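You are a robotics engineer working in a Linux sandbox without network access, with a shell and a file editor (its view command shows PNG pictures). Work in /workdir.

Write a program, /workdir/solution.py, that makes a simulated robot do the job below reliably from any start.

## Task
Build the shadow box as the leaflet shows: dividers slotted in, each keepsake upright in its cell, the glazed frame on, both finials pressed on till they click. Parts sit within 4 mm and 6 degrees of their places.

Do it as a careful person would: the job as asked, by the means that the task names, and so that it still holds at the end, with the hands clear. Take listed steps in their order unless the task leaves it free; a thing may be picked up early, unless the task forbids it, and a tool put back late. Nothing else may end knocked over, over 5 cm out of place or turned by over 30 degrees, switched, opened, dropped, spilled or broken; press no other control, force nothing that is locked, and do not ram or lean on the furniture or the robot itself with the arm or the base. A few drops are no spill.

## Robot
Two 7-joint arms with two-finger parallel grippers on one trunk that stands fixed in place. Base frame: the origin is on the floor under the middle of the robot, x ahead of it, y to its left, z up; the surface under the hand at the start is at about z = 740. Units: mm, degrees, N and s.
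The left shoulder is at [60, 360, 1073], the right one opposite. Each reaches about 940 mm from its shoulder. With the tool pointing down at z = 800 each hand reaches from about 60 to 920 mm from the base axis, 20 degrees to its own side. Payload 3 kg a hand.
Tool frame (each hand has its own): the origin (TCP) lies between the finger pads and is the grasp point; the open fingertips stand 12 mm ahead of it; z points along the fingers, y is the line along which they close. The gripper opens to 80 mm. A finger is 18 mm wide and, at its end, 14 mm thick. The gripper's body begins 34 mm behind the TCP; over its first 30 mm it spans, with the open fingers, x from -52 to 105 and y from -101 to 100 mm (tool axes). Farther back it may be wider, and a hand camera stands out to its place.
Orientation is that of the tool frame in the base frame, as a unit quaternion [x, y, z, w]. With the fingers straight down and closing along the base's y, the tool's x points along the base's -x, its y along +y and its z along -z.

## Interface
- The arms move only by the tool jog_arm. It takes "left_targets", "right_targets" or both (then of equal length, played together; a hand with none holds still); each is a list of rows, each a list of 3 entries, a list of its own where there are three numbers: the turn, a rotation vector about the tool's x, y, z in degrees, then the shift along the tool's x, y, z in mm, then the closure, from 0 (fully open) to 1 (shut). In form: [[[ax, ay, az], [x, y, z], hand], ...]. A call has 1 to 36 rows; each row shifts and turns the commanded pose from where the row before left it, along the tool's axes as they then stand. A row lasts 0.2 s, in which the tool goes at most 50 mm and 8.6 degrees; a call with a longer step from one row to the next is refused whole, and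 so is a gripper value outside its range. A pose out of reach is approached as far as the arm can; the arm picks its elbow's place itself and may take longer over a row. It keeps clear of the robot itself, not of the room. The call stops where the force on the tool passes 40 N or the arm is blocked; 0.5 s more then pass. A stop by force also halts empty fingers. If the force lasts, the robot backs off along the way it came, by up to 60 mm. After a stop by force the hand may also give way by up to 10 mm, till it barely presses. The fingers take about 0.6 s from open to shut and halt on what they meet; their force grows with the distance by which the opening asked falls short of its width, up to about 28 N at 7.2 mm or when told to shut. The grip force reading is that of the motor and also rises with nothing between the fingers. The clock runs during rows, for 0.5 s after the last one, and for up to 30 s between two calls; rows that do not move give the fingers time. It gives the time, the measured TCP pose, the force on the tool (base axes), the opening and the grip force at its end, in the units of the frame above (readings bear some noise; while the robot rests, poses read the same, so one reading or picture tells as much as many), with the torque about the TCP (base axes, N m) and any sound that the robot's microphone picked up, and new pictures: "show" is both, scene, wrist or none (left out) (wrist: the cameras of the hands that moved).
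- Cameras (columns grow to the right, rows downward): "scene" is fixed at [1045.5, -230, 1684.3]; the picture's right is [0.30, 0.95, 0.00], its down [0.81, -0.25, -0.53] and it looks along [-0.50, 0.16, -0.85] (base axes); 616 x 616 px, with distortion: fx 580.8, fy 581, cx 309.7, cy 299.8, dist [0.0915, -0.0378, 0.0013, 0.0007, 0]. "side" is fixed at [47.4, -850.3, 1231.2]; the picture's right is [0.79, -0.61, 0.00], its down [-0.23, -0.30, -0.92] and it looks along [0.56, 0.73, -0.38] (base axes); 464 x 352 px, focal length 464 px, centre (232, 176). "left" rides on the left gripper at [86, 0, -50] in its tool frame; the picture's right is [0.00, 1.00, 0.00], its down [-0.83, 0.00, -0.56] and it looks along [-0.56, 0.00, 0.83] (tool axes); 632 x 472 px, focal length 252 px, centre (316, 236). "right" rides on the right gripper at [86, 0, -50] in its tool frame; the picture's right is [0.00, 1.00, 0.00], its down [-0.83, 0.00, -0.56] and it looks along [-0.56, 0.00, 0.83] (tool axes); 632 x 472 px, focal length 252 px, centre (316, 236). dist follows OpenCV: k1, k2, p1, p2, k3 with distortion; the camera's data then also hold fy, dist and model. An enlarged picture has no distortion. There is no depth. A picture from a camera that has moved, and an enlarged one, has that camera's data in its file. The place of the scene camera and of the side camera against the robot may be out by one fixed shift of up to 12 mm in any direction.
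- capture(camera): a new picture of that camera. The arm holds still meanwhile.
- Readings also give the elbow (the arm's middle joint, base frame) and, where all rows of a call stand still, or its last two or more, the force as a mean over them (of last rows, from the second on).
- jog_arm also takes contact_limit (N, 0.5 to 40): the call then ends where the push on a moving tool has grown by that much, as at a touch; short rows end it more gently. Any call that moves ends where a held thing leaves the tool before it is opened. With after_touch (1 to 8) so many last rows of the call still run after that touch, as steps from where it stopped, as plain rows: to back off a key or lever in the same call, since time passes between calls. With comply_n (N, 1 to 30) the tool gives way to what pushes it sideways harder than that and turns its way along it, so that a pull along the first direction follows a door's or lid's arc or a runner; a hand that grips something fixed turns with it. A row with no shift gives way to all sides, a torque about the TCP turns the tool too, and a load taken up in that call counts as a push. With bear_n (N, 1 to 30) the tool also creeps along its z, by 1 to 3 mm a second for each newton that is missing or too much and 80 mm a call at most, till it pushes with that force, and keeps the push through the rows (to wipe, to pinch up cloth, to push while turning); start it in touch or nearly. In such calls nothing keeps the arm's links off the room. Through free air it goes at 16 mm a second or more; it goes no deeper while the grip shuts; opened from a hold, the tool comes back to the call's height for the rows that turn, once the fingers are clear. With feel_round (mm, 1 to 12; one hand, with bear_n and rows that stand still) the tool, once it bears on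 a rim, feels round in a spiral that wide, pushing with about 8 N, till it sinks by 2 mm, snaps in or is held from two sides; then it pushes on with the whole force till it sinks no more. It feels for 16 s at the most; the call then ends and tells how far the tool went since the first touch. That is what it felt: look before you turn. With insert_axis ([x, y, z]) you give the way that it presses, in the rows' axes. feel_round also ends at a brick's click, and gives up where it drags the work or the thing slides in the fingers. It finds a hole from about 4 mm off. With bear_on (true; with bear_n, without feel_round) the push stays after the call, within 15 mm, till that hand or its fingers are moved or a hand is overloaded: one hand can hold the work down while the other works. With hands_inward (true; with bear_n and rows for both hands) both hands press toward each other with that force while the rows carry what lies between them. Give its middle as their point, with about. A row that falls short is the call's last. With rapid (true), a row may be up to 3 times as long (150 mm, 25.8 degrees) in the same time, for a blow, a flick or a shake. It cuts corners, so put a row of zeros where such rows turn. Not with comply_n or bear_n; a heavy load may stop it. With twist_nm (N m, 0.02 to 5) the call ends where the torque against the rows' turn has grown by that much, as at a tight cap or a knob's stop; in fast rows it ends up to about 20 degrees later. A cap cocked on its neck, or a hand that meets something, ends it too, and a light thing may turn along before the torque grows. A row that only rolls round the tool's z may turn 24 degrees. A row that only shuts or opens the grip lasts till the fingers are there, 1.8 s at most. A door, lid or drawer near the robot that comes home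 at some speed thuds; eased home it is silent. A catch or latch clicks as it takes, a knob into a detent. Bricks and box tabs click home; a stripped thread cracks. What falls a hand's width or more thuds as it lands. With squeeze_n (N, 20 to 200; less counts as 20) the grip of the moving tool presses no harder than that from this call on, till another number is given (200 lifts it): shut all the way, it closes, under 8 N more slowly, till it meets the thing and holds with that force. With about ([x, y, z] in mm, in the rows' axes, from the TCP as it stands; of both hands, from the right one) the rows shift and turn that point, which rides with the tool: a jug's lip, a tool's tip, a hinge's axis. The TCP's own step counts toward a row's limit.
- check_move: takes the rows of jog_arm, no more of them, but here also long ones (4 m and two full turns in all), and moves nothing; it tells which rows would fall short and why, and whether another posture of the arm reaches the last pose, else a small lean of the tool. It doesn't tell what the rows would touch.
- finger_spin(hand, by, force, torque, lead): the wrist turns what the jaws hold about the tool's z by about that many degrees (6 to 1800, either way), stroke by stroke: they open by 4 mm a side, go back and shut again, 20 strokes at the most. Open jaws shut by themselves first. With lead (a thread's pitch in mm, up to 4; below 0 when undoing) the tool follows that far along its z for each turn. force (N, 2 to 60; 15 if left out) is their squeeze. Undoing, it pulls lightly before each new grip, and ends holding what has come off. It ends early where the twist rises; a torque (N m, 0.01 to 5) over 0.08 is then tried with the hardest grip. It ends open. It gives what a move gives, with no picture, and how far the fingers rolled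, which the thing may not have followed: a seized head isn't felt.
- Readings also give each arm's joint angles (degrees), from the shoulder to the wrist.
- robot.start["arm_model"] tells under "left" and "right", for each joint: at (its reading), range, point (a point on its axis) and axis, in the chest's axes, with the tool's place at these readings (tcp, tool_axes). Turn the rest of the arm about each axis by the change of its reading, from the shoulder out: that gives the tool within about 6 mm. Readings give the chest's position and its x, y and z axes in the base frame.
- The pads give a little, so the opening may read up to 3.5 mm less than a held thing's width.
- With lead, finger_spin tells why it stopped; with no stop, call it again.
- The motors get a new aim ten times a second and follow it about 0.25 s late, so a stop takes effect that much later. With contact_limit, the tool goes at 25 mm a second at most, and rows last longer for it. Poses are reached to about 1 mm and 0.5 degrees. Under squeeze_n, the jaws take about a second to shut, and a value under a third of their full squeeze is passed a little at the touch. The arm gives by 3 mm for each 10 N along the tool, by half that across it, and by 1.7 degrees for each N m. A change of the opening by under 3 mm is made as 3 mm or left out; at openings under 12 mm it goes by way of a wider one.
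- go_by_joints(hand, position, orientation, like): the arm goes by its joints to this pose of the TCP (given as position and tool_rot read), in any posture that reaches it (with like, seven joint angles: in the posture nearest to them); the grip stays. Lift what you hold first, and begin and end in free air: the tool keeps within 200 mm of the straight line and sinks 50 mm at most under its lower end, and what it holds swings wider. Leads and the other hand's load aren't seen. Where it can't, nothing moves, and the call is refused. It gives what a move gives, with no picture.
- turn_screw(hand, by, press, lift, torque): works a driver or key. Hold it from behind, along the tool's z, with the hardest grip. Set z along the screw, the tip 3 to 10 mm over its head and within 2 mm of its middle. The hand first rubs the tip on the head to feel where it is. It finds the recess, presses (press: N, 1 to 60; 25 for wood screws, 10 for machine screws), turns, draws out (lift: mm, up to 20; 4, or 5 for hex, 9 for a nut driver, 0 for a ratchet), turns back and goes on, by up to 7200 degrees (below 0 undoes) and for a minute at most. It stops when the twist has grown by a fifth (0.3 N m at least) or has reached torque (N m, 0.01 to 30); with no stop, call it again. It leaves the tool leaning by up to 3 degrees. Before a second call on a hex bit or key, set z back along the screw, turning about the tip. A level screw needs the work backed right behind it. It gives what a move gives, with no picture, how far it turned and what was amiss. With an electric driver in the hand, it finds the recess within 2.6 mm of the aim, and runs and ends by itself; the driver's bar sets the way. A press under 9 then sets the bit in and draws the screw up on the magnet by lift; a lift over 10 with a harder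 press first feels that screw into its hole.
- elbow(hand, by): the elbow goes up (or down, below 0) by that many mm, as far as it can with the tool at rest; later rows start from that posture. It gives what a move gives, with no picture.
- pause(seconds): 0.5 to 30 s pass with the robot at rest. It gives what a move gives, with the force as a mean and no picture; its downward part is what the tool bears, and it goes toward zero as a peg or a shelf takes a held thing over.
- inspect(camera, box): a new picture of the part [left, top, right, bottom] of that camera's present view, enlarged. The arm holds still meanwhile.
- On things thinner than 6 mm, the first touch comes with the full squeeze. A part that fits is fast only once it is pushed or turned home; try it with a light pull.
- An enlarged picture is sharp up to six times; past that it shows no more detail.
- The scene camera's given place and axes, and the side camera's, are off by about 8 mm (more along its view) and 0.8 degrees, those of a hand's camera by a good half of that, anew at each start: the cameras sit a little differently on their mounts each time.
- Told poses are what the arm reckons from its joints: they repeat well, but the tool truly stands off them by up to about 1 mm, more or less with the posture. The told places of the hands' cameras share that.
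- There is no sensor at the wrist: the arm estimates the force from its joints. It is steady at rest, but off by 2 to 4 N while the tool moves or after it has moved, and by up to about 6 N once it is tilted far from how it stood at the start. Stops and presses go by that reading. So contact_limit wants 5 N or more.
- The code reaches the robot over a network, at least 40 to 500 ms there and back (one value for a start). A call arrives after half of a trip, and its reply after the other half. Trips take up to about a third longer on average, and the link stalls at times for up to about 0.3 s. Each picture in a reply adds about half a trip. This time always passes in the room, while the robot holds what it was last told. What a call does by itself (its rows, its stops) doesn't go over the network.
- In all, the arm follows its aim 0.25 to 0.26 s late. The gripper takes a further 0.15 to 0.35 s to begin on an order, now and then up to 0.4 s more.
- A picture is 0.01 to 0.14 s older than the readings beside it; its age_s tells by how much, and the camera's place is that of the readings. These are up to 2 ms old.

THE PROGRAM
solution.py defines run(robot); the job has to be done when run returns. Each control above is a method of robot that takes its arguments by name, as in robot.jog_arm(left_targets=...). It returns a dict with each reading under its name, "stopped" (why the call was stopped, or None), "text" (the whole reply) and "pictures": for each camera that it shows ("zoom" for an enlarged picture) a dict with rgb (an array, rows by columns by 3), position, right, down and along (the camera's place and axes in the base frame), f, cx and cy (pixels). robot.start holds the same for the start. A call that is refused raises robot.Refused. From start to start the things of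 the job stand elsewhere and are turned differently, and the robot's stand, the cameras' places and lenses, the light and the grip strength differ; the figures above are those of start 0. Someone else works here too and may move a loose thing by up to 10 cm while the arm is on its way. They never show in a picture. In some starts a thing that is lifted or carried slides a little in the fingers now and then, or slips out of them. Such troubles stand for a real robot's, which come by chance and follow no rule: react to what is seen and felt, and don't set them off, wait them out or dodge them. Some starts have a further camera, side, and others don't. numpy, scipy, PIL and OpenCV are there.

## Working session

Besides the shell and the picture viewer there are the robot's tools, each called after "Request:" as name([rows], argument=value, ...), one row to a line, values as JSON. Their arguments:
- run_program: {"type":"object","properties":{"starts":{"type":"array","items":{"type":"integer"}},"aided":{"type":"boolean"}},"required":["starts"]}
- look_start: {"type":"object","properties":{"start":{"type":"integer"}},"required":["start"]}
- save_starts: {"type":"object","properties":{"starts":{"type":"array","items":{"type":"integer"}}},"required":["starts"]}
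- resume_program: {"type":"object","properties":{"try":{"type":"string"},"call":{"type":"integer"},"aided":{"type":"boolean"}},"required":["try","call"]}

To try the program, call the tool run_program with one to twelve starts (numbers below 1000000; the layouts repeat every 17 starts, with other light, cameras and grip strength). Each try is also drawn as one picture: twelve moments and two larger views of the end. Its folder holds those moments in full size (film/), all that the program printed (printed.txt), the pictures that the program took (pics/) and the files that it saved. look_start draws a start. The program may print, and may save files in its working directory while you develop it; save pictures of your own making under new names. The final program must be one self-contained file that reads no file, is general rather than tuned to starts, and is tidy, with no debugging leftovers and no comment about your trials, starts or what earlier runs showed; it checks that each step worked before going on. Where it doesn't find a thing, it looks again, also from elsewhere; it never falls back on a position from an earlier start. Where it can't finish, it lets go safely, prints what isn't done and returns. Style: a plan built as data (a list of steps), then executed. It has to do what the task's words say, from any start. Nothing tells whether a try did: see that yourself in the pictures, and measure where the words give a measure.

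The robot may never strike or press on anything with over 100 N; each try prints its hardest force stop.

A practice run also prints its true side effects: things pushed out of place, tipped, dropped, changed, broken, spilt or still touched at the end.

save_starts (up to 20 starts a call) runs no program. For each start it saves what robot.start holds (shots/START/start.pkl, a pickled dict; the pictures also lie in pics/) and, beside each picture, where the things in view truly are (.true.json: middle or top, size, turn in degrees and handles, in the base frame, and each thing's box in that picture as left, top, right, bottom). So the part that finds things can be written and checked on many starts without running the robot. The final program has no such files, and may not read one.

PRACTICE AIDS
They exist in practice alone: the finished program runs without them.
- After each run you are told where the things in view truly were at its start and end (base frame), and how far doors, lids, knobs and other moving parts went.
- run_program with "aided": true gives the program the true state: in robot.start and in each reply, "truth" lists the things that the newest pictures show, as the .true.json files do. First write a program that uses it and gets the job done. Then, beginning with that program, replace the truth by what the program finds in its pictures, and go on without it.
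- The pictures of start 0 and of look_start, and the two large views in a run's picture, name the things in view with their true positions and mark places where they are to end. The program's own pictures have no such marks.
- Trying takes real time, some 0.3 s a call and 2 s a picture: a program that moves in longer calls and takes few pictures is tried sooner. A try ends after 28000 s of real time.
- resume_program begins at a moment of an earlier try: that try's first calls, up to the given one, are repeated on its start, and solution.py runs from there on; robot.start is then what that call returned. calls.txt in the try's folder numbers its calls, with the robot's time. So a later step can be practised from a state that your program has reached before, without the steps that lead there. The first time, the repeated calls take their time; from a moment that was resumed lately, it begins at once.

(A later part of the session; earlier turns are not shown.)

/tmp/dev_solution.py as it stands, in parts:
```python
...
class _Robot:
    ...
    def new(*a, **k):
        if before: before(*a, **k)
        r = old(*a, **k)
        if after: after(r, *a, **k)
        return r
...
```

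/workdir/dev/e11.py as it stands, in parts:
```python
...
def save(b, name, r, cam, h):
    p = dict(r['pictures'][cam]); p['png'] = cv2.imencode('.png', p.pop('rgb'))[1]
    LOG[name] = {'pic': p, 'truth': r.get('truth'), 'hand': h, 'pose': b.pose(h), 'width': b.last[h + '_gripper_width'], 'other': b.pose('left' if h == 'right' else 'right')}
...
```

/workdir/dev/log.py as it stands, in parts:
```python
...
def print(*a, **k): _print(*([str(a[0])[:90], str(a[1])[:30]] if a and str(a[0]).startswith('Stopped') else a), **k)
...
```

```bash
cd /workdir; ls; ls runs/070_start233; ls runs/070_start233/pics | head -100; cat runs/070_start233/printed.txt; wc -l src/*
```

```text
dev
final_063.py
pics
runs
shots
solution.py
src
start0
truth_all.txt
view
calls.txt
film
film.png
pics
printed.txt
solution.py
000_left.json
000_left.png
000_right.json
000_right.png
000_scene.json
000_scene.png
000_side.json
000_side.png
005_left.json
005_left.png
007_left.json
007_left.png
012_right.json
012_right.png
015_right.json
015_right.png
018_zoom.json
018_zoom.png
020_zoom.json
020_zoom.png
023_zoom.json
023_zoom.png
025_zoom.json
025_zoom.png
028_zoom.json
028_zoom.png
034_left.json
034_left.png
037_left.json
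037_left.png
042_right.json
042_right.png
044_right.json
044_right.png
047_zoom.json
047_zoom.png
049_zoom.json
049_zoom.png
052_zoom.json
052_zoom.png
054_zoom.json
054_zoom.png
057_zoom.json
057_zoom.png
063_left.json
063_left.png
066_left.json
066_left.png
071_right.json
071_right.png
073_right.json
073_right.png
076_zoom.json
076_zoom.png
078_zoom.json
078_zoom.png
082_zoom.json
082_zoom.png
084_zoom.json
084_zoom.png
087_zoom.json
087_zoom.png
Stopped: the right camera did not make out the case. Not done: slot in the long divider at (0, 29); slot in the long divider at (0, -29); slot in the short divider at (33, 0); slot in the short divider at (-33, 0); stand in the ink bottle at (66, 58); stand in the watch face at (0, 58); stand in the cotton reel at (-66, 58); stand in the thimble at (66, 0); stand in the rose at (0, 0); stand in the toadstool at (-66, 0); stand in the nest at (66, -58); stand in the china knob at (0, -58); stand in the cog at (-66, -58); lay on the glazed frame at (0, 0); press on the finial at (103, 0); press on the finial at (-103, 0)
   16 src/p0_head.py
   83 src/p1_geometry.py
  256 src/p2_things.py
  184 src/p3_vision.py
  125 src/p4_round.py
   87 src/p5_search.py
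  149 src/p6_arm.py
  329 src/p7_scene.py
  363 src/p8_looking.py
  389 src/p9_build.py
 1981 total
```

```bash
cd /workdir; cat src/p8*
```

```text
# ---------------------------------------------------------------- moving about and looking


def stance(ahead, aside, up, lean, yaw=0):
    """Where the tool stands to look at something, relative to that."""
    return Pose.level(0, 0, 0, yaw) @ Pose((ahead, aside, up), pointing_down(0, lean))


OVERVIEW = [stance(70, 0, 200, -15)]
WIDE_STANCES = [stance(70, aside, 200, -15) for aside in (-70, 70)]
ROUND_STANCES = [stance(0, 75, 100, 0), stance(35, 0, 120, -15), stance(0, -75, 100, 0)]
SIDE_STANCES = [stance(-40, 0, 75, 12, yaw) for yaw in (-75, 75)]
BOX_STANCES = [stance(35, 75, 165, -15), stance(35, -75, 165, -15)]
ASTRAY_STANCES = [stance(35, 100, 150, -15), stance(70, 0, 165, -15), stance(35, -100, 150, -15)]
CALIBRATION = [(-28, 0, 195, 0, -45), (25, 0, 190, -15, 0), (-70, 0, 175, 18, 0), (-8, 0, 182, 0, 60),
               (-15, 0, 200, 0, 125)]


class Surveyor:
    """Moves the hands over the table and keeps the scene up to date from what they see."""

    def __init__(self, robot):
        self.arms = [Arm(robot, 'left'), Arm(robot, 'right')]
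        self.scene, self.active = Scene(), None

    # ------------------------------------------------------------ travel

    def aloft(self, arm, pose):
        """The pose raised, if need be, till the hand and what it holds clear all that stands."""
        outline = [pose(hand_outline(arm.width))]
        held = arm.load and arm.load.thing
        if held:
            outline.append((pose @ arm.load.pose)(held.kind.points))
        highest = self.scene.obstacles(held)[:, 2].max(initial=MAT_Z + 53)
        return pose.shifted(Z * max(0, highest + 9 - np.vstack(outline)[:, 2].min()))

    def way(self, arm, goal, start=None):
        """Up, across and down; a hand that tips far does so at the height of the higher end."""
        ends = [self.aloft(arm, pose) for pose in (start or arm.aim, goal)]
        if angle_between(*(end.R[:, 2] for end in ends)) > 40:
            ends = [end.at_height(max(end.p[2] for end in ends)) for end in ends]
        return [*ends, goal]

    def go(self, arm, *way, **options):
        """A move that is to meet nothing."""
        if stop := arm.move(*way, **options):
            raise Setback(stop)

    def stops(self, arm, goal):
        """Where to halt on the way. Far out, where a wall may be, the hand doesn't turn much,
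        and a long way outward is broken: either would swing the elbow out."""
        start, end, _ = self.way(arm, goal)
        out = [max(0, pose.p[1] * arm.side - 280) for pose in (start, end)]
        if max(out) > 70 and np.linalg.norm(arm.attitude(end) - arm.attitude(start)) > 55:
            return [pose.shifted(-Y * arm.side * far) for pose, far in zip((start, end), out)]
        outward = (end.p - start.p)[1] * arm.side
        if outward > 200 and end.p[1] * arm.side > 200:
            return [end.shifted((start.p - end.p) * 90 / outward)]
        return []

    def unwind(self, arm):
        """A wound-up arm goes back to a plain posture, high over the table and only with both hands empty."""
        if arm.wound_up and not any(one.load for one in self.arms):
            here = self.aloft(arm, arm.aim)
            inward = Pose((here.p[0], 150 * arm.side, here.p[2]), here.R)
            for retreat in (here, inward, Pose((520, *inward.p[1:]), here.R)):
                if not arm.move(self.aloft(arm, arm.aim), retreat, retreat.at_height(980)):
                    break
            if arm.measured.p[2] > 920:
                arm.unwind()

    def cross(self, arm, goal, **options):
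        """Go to the goal over all that stands."""
        self.unwind(arm)
        arm.raise_elbow()
        for stop in self.stops(arm, goal):
            self.go(arm, *self.way(arm, stop), **options)
            arm.raise_elbow()
        self.go(arm, *self.way(arm, goal), **options)

    def park(self, arm):
        rest = Pose((590, 410 * arm.side, 950), pointing_down())
        if np.linalg.norm(arm.aim.p - rest.p) > 20:
            self.cross(arm, rest)

    def make_way_for(self, arm):
        self.active = arm
        for other in self.arms:
            if other is not arm:
                self.park(other)
        self.unwind(arm)

    def travel(self, arm, goal, **options):
        self.make_way_for(arm)
        self.cross(arm, goal, rest=3, **options)
        if np.linalg.norm(arm.measured.p - goal.p) > 6:
            arm.aim = arm.measured
            raise Setback(f'the {arm.name} hand fell short')

    # ------------------------------------------------------------ looking

    def vantages(self, arm, target, stances, yaw=0):
        """The stances round the target that the arm can take, tipped toward or from it as need be."""
        axis = unit(np.cross(Z, target - arm.shoulder))
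        obstacles = self.scene.obstacles()
        poses = []
        for one in stances:
            tipped = (Pose(target, turn(axis * tip) @ turn(Z * yaw)) @ one for tip in (0, -8, 8, -16, 16, -24, 24))
            poses += itertools.islice((pose for pose in tipped if arm.reaches(pose) and
                                       self.scene.room(pose, OPEN, obstacles) > 15), 1)
        return poses

    def views(self, arm, poses, points=None):
        views = []
        for pose in poses:
            arm.width = OPEN
            self.travel(arm, pose)
            views.append(arm.look(points))
        return views

    def views_of(self, target, stances, yaws=(0,), points=None, arms=None):
        """Views of the target from as many of the stances as one hand can take."""
        arms = sorted(arms or self.arms, key=lambda arm: -arm.side * target[1] - 220 * (arm is self.active))
        choices = [(arm, self.vantages(arm, target, stances, yaw)) for arm in arms for yaw in yaws]
        for arm, poses in sorted(choices, key=lambda choice: -len(choice[1])):
            self.make_way_for(arm)
            if poses and arm.can_follow([self.aloft(arm, arm.aim), *poses]):
                return self.views(arm, poses, points)
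        return []

    def sweep(self, shift=0):
        """Views of the whole mat and its surroundings."""
        spots = [(side * (across + shift), along + shift) for side in SIDES
                 for across, along in ((380, 110), (380, -70), (120, -70), (120, 110))]
        return [view for spot in spots for view in self.views_of(self.scene.mat((*spot, 8)), OVERVIEW)]

    def chart(self, views, masks):
        """A map of the mat and the table beside it."""
        extent = self.scene.mat(corners((-570, 570), (-180, 210), (0,)))
        return Map(views, extent.min(0), extent.max(0), 2, masks)

    # ------------------------------------------------------------ first bearings

    def get_bearings(self):
        for shift in (0, 70, -50):
            try:
                views = self.find_mat(shift)
                self.find_case(views)
                self.scene.mat = fit_edges(MAT, self.scene.mat, views, 14)[0]
                self.find_parts(self.sweep() + views)
                return
            except Setback as setback:
                reason = setback
        raise reason

    def find_mat(self, shift):
        """Find the mat, and take its grey for each camera's white balance."""
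        views = []
        for arm in self.arms:
            poses = [Pose((460 + shift, y * arm.side, 1020), pointing_down(0, -15)) for y in (340, 110)]
            views += self.views(arm, poses)
        score, mat = Map(views, (200, -650), (950, 650), 5).seek_box(MAT, TABLE_Z, range(84, 97, 3))[0]
        if score < 0.3:
            raise Setback('the mat was not found')
        points = mat(corners(range(-400, 401, 8), range(-150, 151, 8), (MAT.height,)))
        for arm in self.arms:
            colours = np.vstack([view.sample(view.raw * view.clear_of()[..., None], view.project(points))
                                 for view in views if view.arm is arm])
            arm.white_balance = 1 / np.nanmedian(colours / (colours.mean(1, keepdims=True) + 1e-3), 0)
        self.scene.mat = mat
        return views

    def find_case(self, views):
        """Find the case, calibrate both cameras on it, and tell by its ring which way it faces."""
        case = self.chart(views, []).seek_box(CASE, MAT_Z)[0][1]
        close_views = []
        for arm in reversed(self.arms):
            stances = [stance(*numbers, -arm.side * yaw) for *numbers, yaw in CALIBRATION]
            own = self.views(arm, self.vantages(arm, case(CASE.middle), stances), case(CASE.hull * 1.25))
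            guesses = [case @ Pose.level(0, 0, 0, yaw) for yaw in (0, 90)]
            case, quality, arm.mount = best_fit(calibrate(arm, guess, own) for guess in guesses)
            if quality < 0.65 or len(own) < 4:
                arm.mount = Pose()
                raise Setback(f'the {arm.name} camera did not make out the case')
            close_views += own
        ends = [case @ symmetry for symmetry in CASE.turns]
        gold = []
        for end in ends:
            ring = end(RING + CIRCLE[:13] * 8.5)
            gold.append(max(np.nan_to_num(view.sample(GOLD.match(view.colours(250)), view.project(ring))).mean()
                            for view in close_views))
        if abs(gold[0] - gold[1]) < 0.15:
            raise Setback('the ring of the case was not found')
        self.scene.case.pose = ends[np.argmax(gold)].at_height(MAT_Z)

    def find_parts(self, views):
        scene = self.scene
        for kinds in ([FRAME], [LONG_DIVIDER, SHORT_DIVIDER]):
            chart = self.chart(views, scene.masks())
            for part in scene.parts:
                if part.kind in kinds:
                    self.assign(part, chart)
        dividers = [part.pose for part in scene.known() if isinstance(part.kind, Divider)]
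        if dividers:
            scene.rack.pose = Pose(np.mean([pose.p for pose in dividers], 0), dividers[0].R).at_height(MAT_Z)
        chart = self.chart(views, scene.masks())
        for part in scene.parts:
            if isinstance(part.kind, Round):
                self.assign(part, chart)

    def assign(self, thing, chart, avoid=()):
        """Put the thing at the likeliest place on the map that is not spoken for."""
        kind = thing.kind
        if isinstance(kind, Round):
            candidates = chart.seek_round(kind, self.scene.ground(chart.at(0)))
        elif thing.astray and thing is not self.scene.landmark:
            candidates = chart.seek_fallen(kind)
        else:
            base = thing.pose.p[2] if thing.place else RACK_Z if isinstance(kind, Divider) else MAT_Z
            candidates = chart.seek_box(kind, base)
        taken = [other.middle for other in self.scene.known(thing)
                 if other.kind in (kind, WATCH, REEL, NEST) and not self.scene.under_glass(other)]
        for score, pose in candidates:
            if score > 0.12 and all(np.linalg.norm((pose(kind.middle) - spot)[:2]) > 16 for spot in (*taken, *avoid)):
                if thing is self.scene.landmark:
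                    pose = Pose.level(*pose.p, wrapped(pose.yaw, thing.pose.yaw, 180))
                thing.pose = pose
                return True
        return False

    # ------------------------------------------------------------ one thing

    def examine(self, thing, first_yaw=0):
        """Fix the thing's pose from close by; if it is not where it was, look ever farther round."""
        scene, last, empty = self.scene, thing.pose, []
        if last and self.look_closely(thing, first_yaw):
            return
        thing.astray = True
        for search, yaw in enumerate((40, 0, 80, 40)):
            if last and search == 0:
                views = self.views_of(last(thing.kind.middle), WIDE_STANCES)
            else:
                views = self.sweep(20 * (search - 2))
            masks = [] if thing.kind in (CASE, FRAME) else scene.masks(thing, look_inside=search % 2)
            for _ in range(3 if search else 2):
                if views and self.assign(thing, self.chart(views, masks), empty):
                    if self.look_closely(thing, yaw):
                        return
                    empty.append(thing.middle)
            thing.pose = last
            if search == 0:
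                empty.clear()
        raise Setback(f'the {thing.kind.name} was not found')

    def look_closely(self, thing, yaw, arms=None):
        kind = thing.kind
        if isinstance(kind, Round):
            loose_finial = kind is FINIAL and thing.middle[2] < MAT_Z + 40
            stances = ROUND_STANCES + SIDE_STANCES if loose_finial else ROUND_STANCES
            views = self.views_of(thing.middle, stances, (yaw, -yaw), thing.middle + SPHERE * 38)
        else:
            yaws, stances = (yaw, yaw + 45, yaw - 45), BOX_STANCES
            if isinstance(kind, Divider):
                yaws = sorted((wrapped(thing.pose.yaw + flip) for flip in (0, 180)), key=abs)
                stances = ASTRAY_STANCES if thing.astray else stances
            surroundings = thing.pose(kind.hull + (15 + 20 * thing.astray) * np.sign(kind.hull - kind.middle))
            views = self.views_of(thing.middle, stances, yaws, surroundings, arms)
        if len(views) < 2:
            return False
        if isinstance(kind, Round):
            pose = self.fit_round(thing, views)
            if pose and pose.tilt > 9 and stances is ROUND_STANCES:
                middle = pose(kind.middle)
                views += self.views_of(middle, SIDE_STANCES, (yaw, -yaw), middle + SPHERE * 38, [views[0].arm])
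                pose = self.fit_round(thing, views)
        elif thing is self.scene.landmark:
            pose = self.fit_box(thing, thing.pose, views)
        else:
            pose = not thing.astray and self.fit_box(thing, thing.pose, views) or self.fit_fallen(thing, views)
        if pose is None:
            return False
        thing.views = views
        self.scene.update(thing, pose)
        return True

    def patches(self, thing, views, reach):
        return [Patch(view, thing.kind, thing.pose, reach, self.scene.hiding(thing, view.camera.p))
                for view in views]

    def shift_of(self, thing, views):
        """The shift of a round thing from its pose in these views; a long one if they don't show it."""
        patches, fits = self.patches(thing, views, 7), []
        for guess in (climb(patches, thing.pose, (3, 3, 0, 0, 0)), thing.pose):
            for patch in patches:
                patch.learn(guess, 1.5)
            pose = climb(patches, guess, (1, 1, 0, 0, 0))
            if max(patch.likeness(pose) for patch in patches) < 0.8:
                break
            fits.append((pose.p - thing.pose.p, evidence(patches, pose)))
        return best_fit(fits)[0] if fits else 50 * Z

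    def fit_round(self, thing, views):
        kind = thing.kind

        def leaning(near):
            return filter(None, (self.scene.astride(kind, near, shift) for shift in range(-16, 17, 2)))

        patches = self.patches(thing, views, 12)
        pose = fit_round(patches, thing.pose, 12, leaning)
        if kind is FINIAL or thing.astray:
            settled = self.settle(kind, patches, pose)
            if kind is FINIAL or evidence(patches, settled) > 0.96 * evidence(patches, pose):
                pose = settled
        if kind is REEL and pose.tilt > 90:     # both its ends look alike
            pose = kind.lying(pose(kind.middle), -pose.R[:, 2])
        if np.median([patch.likeness(pose) for patch in patches]) < 1.2 or not self.scene.could_rest(thing, pose):
            return None
        if pose.tilt < 45 and (tipped := self.scene.astride(kind, pose)):
            tipped = climb(patches, tipped, (1, 1, 0, 0, 0))
            tipped = climb(patches, self.scene.astride(kind, tipped) or tipped, (0.5, 0.5, 0, 0, 0))
            if evidence(patches, tipped) > (1 if kind is FINIAL else 0.92) * evidence(patches, pose):
                return tipped
        if pose.tilt < 9:
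            pose = climb(patches, kind.lying(pose(kind.middle), Z), (0.5, 0.5, 0.5, 0, 0))
        return kind.lying(pose(kind.middle), pose.R[:, 2])

    def settle(self, kind, patches, pose):
        """The likeliest way to rest on the ground here; a plain shape or a shadow can mislead a free fit."""
        middle = pose(kind.middle)
        grounds = np.unique(self.scene.ground(middle + CIRCLE * 4).round())
        levels = [z for z in grounds if -7 < middle[2] - kind.middle[2] - z < (7 if kind is FINIAL else 11)]
        guesses = [kind.lying(middle, turn(axis * tilt) @ Z) for tilt in kind.rests
                   for axis in (CIRCLE[::2] if tilt % 180 else [X])]
        if levels:
            guesses = [guess.shifted(Z * (z - guess(kind.points)[:, 2].min())) for guess in guesses for z in levels]
        fits = (climb(patches, guess, (1, 1, 0 if levels else 1, 0, 0)) for guess in guesses)
        best = max(fits, key=lambda fit: evidence(patches, fit))
        return climb(patches, best, (0.5, 0.5, 0, 8 * (45 < best.tilt < 170), 0))

    def fit_fallen(self, thing, views):
        """A box that has gone astray is found by its colour; unless it has toppled, its edges then tell more."""
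        patches = self.patches(thing, views, 30)
        pose = fit_fallen(patches, thing.pose)
        likeness = np.median([patch.likeness(pose) for patch in patches])
        if likeness > 0.6 and (thing.kind is FRAME or pose.tilt < 15):
            return self.fit_box(thing, pose, views) or (pose if likeness > 1.2 else None)
        return pose if likeness > 1.2 else None

    def fit_box(self, thing, start, views):
        """A box is taken to lie level at its usual height unless the views clearly tell otherwise."""
        kind = thing.kind
        level = Pose.level(*start.p[:2], self.scene.rest_height(kind, start), start.yaw)
        near, far = (fit_edges(kind, level, views, reach, guides=self.scene.guides(thing)) for reach in (9, 36))
        pose, quality = far if far[1] > near[1] + 0.05 else near
        if thing is not self.scene.landmark:
            leeway = (20, 20, 5, 2 if kind is FRAME else 0.01, 4, 10)
            free, free_quality = best_fit(fit_edges(kind, guess, views, 14, leeway) for guess in (start, pose))
            difference = np.abs(free(kind.hull) - pose(kind.hull))[:, 2].max()
            if difference > (2.5 if kind is FRAME else 8) and free_quality > quality:
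                pose, quality = free, free_quality
        return pose if quality > 0.4 else None
```

```bash
cd /workdir; cat src/p0* src/p1* src/p3*; cat runs/070_start233/calls.txt | cut -c1-150 | head -40
```

```text
"""Build the shadow box: dividers, keepsakes, glazed frame, finials.

The hand cameras are calibrated on the empty case, every part is found by laying a model of
its shape and colour on the pictures, and each step of PLAN is checked before the next begins.
Units: mm, degrees, N.
"""
import contextlib
import itertools
import math
from dataclasses import dataclass

import cv2
import numpy as np
from scipy.ndimage import gaussian_filter, uniform_filter1d
from scipy.optimize import minimize

# ---------------------------------------------------------------- geometry

X, Y, Z = np.eye(3)
SIDES = np.array([-1, 1])
CIRCLE = np.array([(math.cos(a), math.sin(a), 0) for a in np.radians(np.arange(0, 360, 15))])
SPHERE = np.vstack([np.roll(CIRCLE, k, axis=1) for k in range(3)])


def unit(vector):
    return np.asarray(vector, float) / max(np.linalg.norm(vector), 1e-9)


def turn(vector):
    """The rotation matrix of a rotation vector in degrees."""
    return cv2.Rodrigues(np.radians(np.asarray(vector, float)))[0]


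def angle_between(a, b):
    return math.degrees(math.acos(np.clip(unit(a) @ unit(b), -1, 1)))


def heading(vector):
    return math.degrees(math.atan2(vector[1], vector[0]))


def swing(a, b):
    """The rotation vector that takes direction a to direction b by the shortest way."""
    axis = np.cross(a, b)
    return (unit(axis) if np.linalg.norm(axis) > 1e-9 else X) * angle_between(a, b)


def wrapped(angle, middle=0.0, period=360.0):
    return (angle - middle + period / 2) % period - period / 2 + middle


def corners(xs, ys, zs):
    return np.array(list(itertools.product(xs, ys, zs)), float)


class Pose:
    """A rigid placement. Calling it maps points, `@` chains two of them."""

    def __init__(self, p=(0, 0, 0), R=np.eye(3)):
        self.p, self.R = np.array(p, float), R

    @classmethod
    def level(cls, x, y, z, yaw):
        return cls((x, y, z), turn(Z * yaw))

    def __call__(self, points):
        return np.asarray(points, float) @ self.R.T + self.p

    def __matmul__(self, other):
        return Pose(self(other.p), self.R @ other.R)

    @property
    def inverse(self):
        return Pose(-self.p @ self.R, self.R.T)

    @property
    def yaw(self):
        return heading(self.R[:, 0])

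    @property
    def tilt(self):
        return angle_between(self.R[:, 2], Z)

    def shifted(self, shift):
        return Pose(self.p + shift, self.R)

    def at_height(self, z):
        return Pose((*self.p[:2], z), self.R)

    def nudged(self, change):
        """Shifted (first three numbers) and turned (last three) in its own axes."""
        return self @ Pose(change[:3], turn(change[3:]))


def pointing_down(yaw=0.0, lean=0.0):
    """Tool axes with the fingers down; with lean they point ahead, away from the camera's side."""
    return turn(Z * yaw) @ turn(Y * -lean) @ np.diag([-1.0, 1.0, -1.0])


# ---------------------------------------------------------------- pictures


def ramp(values, zero, one):
    return np.clip((values - zero) / (one - zero), 0, 1)


def fill_hull(image, pixels, value):
    hull = cv2.convexHull(np.clip(pixels * 16, -1e6, 1e6).round().astype(np.int32))
    cv2.fillConvexPoly(image, hull, value, shift=4)


class View:
    """A picture of a hand's camera, together with where that hand stood."""

    def __init__(self, picture, arm):
        self.arm, self.tool, self.opening, self.load = arm, arm.measured, arm.opening, arm.load_hulls()
        u, _, v = np.linalg.svd(np.stack([picture[k] for k in ('right', 'down', 'along')], 1))
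        self.told = Pose(picture['position'], u @ v)
        self.f = picture['f']
        self.centre = np.array([picture['cx'], picture['cy']]) - 0.5
        self.raw = cv2.GaussianBlur(picture['rgb'].astype(np.float32), (0, 0), 0.7)
        self.size = np.array(self.raw.shape[1::-1])

    @property
    def camera(self):
        return self.told @ self.arm.mount

    @property
    def rgb(self):
        """The picture with the mat's colour made grey; what is overexposed stays white."""
        return np.minimum(self.raw * self.arm.white_balance, 255 * self.arm.white_balance.min())

    def project(self, points, camera=None):
        seen = (camera or self.camera).inverse(points)
        return seen[..., :2] / np.maximum(seen[..., 2:], 1.0) * self.f + self.centre

    def sample(self, image, pixels):
        """The image's values at these pixels; NaN outside it."""
        rows = pixels.reshape(len(pixels), -1, 2).astype(np.float32)
        values = cv2.remap(image.astype(np.float32), rows, None, cv2.INTER_LINEAR, borderValue=(np.nan,) * 4)
        return values.reshape(pixels.shape[:-1] + image.shape[2:])

    def clear_of(self, hulls=()):
        """1 where neither the gripper nor one of these convex bodies is in the way, else NaN."""
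        clear = np.ones(self.raw.shape[:2], np.float32)
        inner = self.opening / 2 - 1
        fingers = [[*corners((-10, 10), (side * inner, side * (inner + 17)), (-6, 13)),
                    *corners((-13, 13), (side * (inner + 8), side * (inner + 52)), (-36,))]
                   for side in (-1, 1)]
        palm = corners((-52, 24), (-101, 101), (-34, -40))
        for hull in [*map(self.tool, fingers), self.tool(palm), *self.load, *hulls]:
            if self.camera.inverse(hull)[:, 2].max() > 1:
                fill_hull(clear, self.project(hull), np.nan)
        return clear

    def colours(self, distance):
        """Each pixel's chroma (two numbers) and log2 brightness against the 40 mm or so round it."""
        rgb = self.rgb
        top = rgb.max(2)
        shrink = min(1.0, distance / self.f / 4)
        small = cv2.resize(np.minimum(top, 255), None, fx=shrink, fy=shrink, interpolation=cv2.INTER_AREA)
        around = cv2.resize(cv2.medianBlur(small.astype(np.uint8), 21).astype(np.float32), tuple(self.size))
        hue = np.radians(cv2.cvtColor(rgb, cv2.COLOR_RGB2HSV)[..., 0])
        chroma = (top - rgb.min(2)) / (top + 8)
        return np.dstack([chroma * np.cos(hue), chroma * np.sin(hue), np.log2((top + 4) / (around + 4))])


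# ---------------------------------------------------------------- straight-edged things


def box_edges(kind, eye):
    """The edges that bound a box and its hollow as seen from `eye`: (start, end, outward)."""
    edges = []
    for shape, sense in ((kind.outside, 1), (kind.inside, -1)):
        if not shape:
            continue
        half, low, high = np.array([*shape[:2], 0]), shape[2], shape[3]
        facing = {(axis, side): eye[axis] * side > half[axis] for axis in (0, 1) for side in SIDES}
        for (axis, side), faces_eye in facing.items():
            out, along = np.eye(3)[axis] * side, np.eye(3)[1 - axis] * half * 0.87
            middle = out * half + Z * (low if faces_eye == (sense > 0) else high)
            edges.append((middle - along, middle + along, out * sense))
        for x, y in itertools.product(SIDES, SIDES):
            if sense > 0 and high - low > 20 and facing[0, x] != facing[1, y]:
                corner = half * (x, y, 0)
                edges.append((corner + Z * (low + 3), corner + Z * (high - 3), np.array([x, y, 0])))
    return edges


class EdgePoints:
    """Points of a model's edges, each with the pixel where a view shows that edge.
    With `place`, the model is built into the thing whose pose is given."""

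    def __init__(self, view, kind, pose, reach, place=Pose()):
        edges = box_edges(kind, (pose @ place).inverse(view.camera.p))
        start, end, outward = (np.array(part)[:, None] for part in zip(*edges))
        start, end, outward = place(start), place(end), outward @ place.R.T
        points = start + (end - start) * np.linspace(0, 1, 30)[:, None]
        pixels = view.project(pose(points))
        along = view.project(pose(points + (end - start) * 1e-3)) - pixels
        normals = along[..., ::-1] * (-1, 1) / (np.linalg.norm(along, axis=2, keepdims=True) + 1e-9)
        normals *= np.sign(((view.project(pose(points + outward)) - pixels) * normals).sum(2))[..., None]
        scale = view.f / np.linalg.norm(pose(points) - view.camera.p, axis=2)
        steps = np.linspace(-1, 1, 41) * np.maximum(reach * scale, 2.5)[..., None]
        rays = pixels[:, :, None] + normals[:, :, None] * steps[..., None]
        width = np.maximum(steps[..., 1:2, None] - steps[..., :1, None], 0.75) * normals[:, :, None]
        image = view.rgb * view.clear_of()[..., None]
        before, after = view.sample(image, rays - width), view.sample(image, rays + width)
        change = np.nan_to_num(before - after)
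        fall = change @ kind.tint if reach > 2 else np.linalg.norm(change, axis=3) / 1.7
        light = np.nan_to_num(before + after).mean(3) / 2
        contrast = fall / (light + 25)
        votes = uniform_filter1d(np.minimum(contrast, 0.6), 9 if reach > 2 else 3, axis=1)
        best = np.clip(votes.argmax(2), 1, 39)[..., None]
        near = np.abs(np.arange(41) - best) * (steps[..., 1:2] - steps[..., :1]) <= 1.6
        weights = (np.maximum(fall, 0) * light) ** 2 * near + 1e-9
        offsets = (weights * steps).sum(2) / weights.sum(2)
        self.visible = np.isfinite(view.sample(image, pixels)[..., 0])
        found = self.visible & (np.take_along_axis(contrast, best, 2)[..., 0] > 0.025)
        self.view, self.points, self.normals = view, points[found], normals[found]
        self.pixels = (pixels + normals * offsets[..., None])[found]
        self.scale = scale[found]

    def errors(self, pose, camera=None):
        """By how many mm each point misses its edge."""
        gap = self.view.project(pose(self.points), camera) - self.pixels
        return (gap * self.normals).sum(1) / self.scale


def least_squares(errors, start, leeway, tolerance):
    """Robust Gauss-Newton; `leeway` is how far each number is expected to lie from zero."""
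    x, leeway = np.array(start, float), np.array(leeway, float)
    for _ in range(5):
        r = errors(x)
        J = np.stack([(errors(x + step) - r) / 1e-3 for step in np.eye(len(x)) * 1e-3], 1)
        weighted = J.T / (1 + (r / tolerance) ** 2) ** 2 / 8
        x -= np.linalg.solve(weighted @ J + np.diag(leeway ** -2), weighted @ r + x / leeway ** 2)
    return x


def narrowing(reach):
    return [r for r in (36, 22, 14, 9, 5, 3) if r <= reach] + [1.8, 1.2, 1.2]


def agreement(found, errors):
    """The share of the visible edge points that lie where the model has them."""
    return (np.abs(errors) < 0.6).sum() / max(sum(f.visible.sum() for f in found), 30)


def best_fit(fits):
    return max(fits, key=lambda fit: fit[1])


def fit_edges(kind, pose, views, reach, leeway=(20, 20, 0.01, 0.01, 0.01, 10), guides=()):
    """The pose near this one that lays the kind's edges on those in the views, and how well.
    Guides are (kind, place) of things built into it, which keep the first steps from going astray."""
    change = np.zeros(6)
    for span in narrowing(reach):
        models = [(kind, Pose()), *(guides if span > 2 else ())]
        found = [EdgePoints(view, model, pose.nudged(change), span, place) for view in views for model, place in models]

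        def errors(x):
            return np.concatenate([f.errors(pose.nudged(x)) for f in found])

        change = least_squares(errors, change, leeway, span / 2.5)
    return pose.nudged(change), agreement(found, errors(change))


def calibrate(arm, case, views):
    """From views of the empty case: its pose, how well that fits, and the camera's seat on the hand."""
    case, x = case.at_height(MAT_Z), np.zeros(12)
    leeway = [4, 4, 8, 0.5, 0.5, 0.5, 30, 30, 0.5, 0.01, 0.01, 10]
    for span in [36, *narrowing(36)]:
        arm.mount = Pose().nudged(x[:6])
        found = [EdgePoints(view, CASE, case.nudged(x[6:]), span) for view in views]

        def errors(y):
            return np.concatenate([f.errors(case.nudged(y[6:]), f.view.told.nudged(y[:6])) for f in found])

        x = least_squares(errors, x, leeway, span / 2.5)
    return case.nudged(x[6:]), agreement(found, errors(x)), Pose().nudged(x[:6])


1 1.6 s jog_arm
2 3.2 s jog_arm
3 5.2 s jog_arm
4 5.3 s capture
5 8.2 s jog_arm
6 8.2 s capture
7 10.6 s jog_arm
8 12.3 s jog_arm
9 14.7 s jog_arm
10 14.8 s capture
11 17.6 s jog_arm
12 17.7 s capture
13 23.8 s jog_arm
14 23.8 s inspect
15 26.7 s jog_arm
16 26.7 s inspect
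17 29.4 s jog_arm
18 29.5 s inspect
19 32.7 s jog_arm
20 32.8 s inspect
21 36.2 s jog_arm
22 36.3 s inspect
23 38.6 s jog_arm
24 42.8 s jog_arm
25 44.5 s jog_arm
26 46.7 s jog_arm
27 46.8 s capture
28 49.6 s jog_arm
29 49.7 s capture
30 51.9 s jog_arm
31 53.5 s jog_arm
32 55.6 s jog_arm
33 55.7 s capture
34 58.5 s jog_arm
35 58.6 s capture
36 64.7 s jog_arm
37 64.8 s inspect
38 67.6 s jog_arm
39 67.7 s inspect
40 70.3 s jog_arm
```

```bash
cd /workdir; python - <<'E'
from PIL import Image
import glob
fs=sorted(glob.glob('runs/070_start233/pics/*_zoom.png'))
ims=[Image.open(f).convert('RGB') for f in fs]
print([i.size for i in ims])
W=380
sheet=Image.new('RGB',(W*5,W*3))
for k,i in enumerate(ims):
    i.thumbnail((W,W)); sheet.paste(i,((k%5)*W,(k//5)*W))
sheet.save('/tmp/z233.png')
E
```

```text
[(632, 472), (632, 472), (632, 472), (632, 472), (632, 472), (632, 472), (632, 472), (632, 472), (632, 472), (632, 472), (632, 472), (632, 472), (632, 472), (632, 472), (632, 472)]
```

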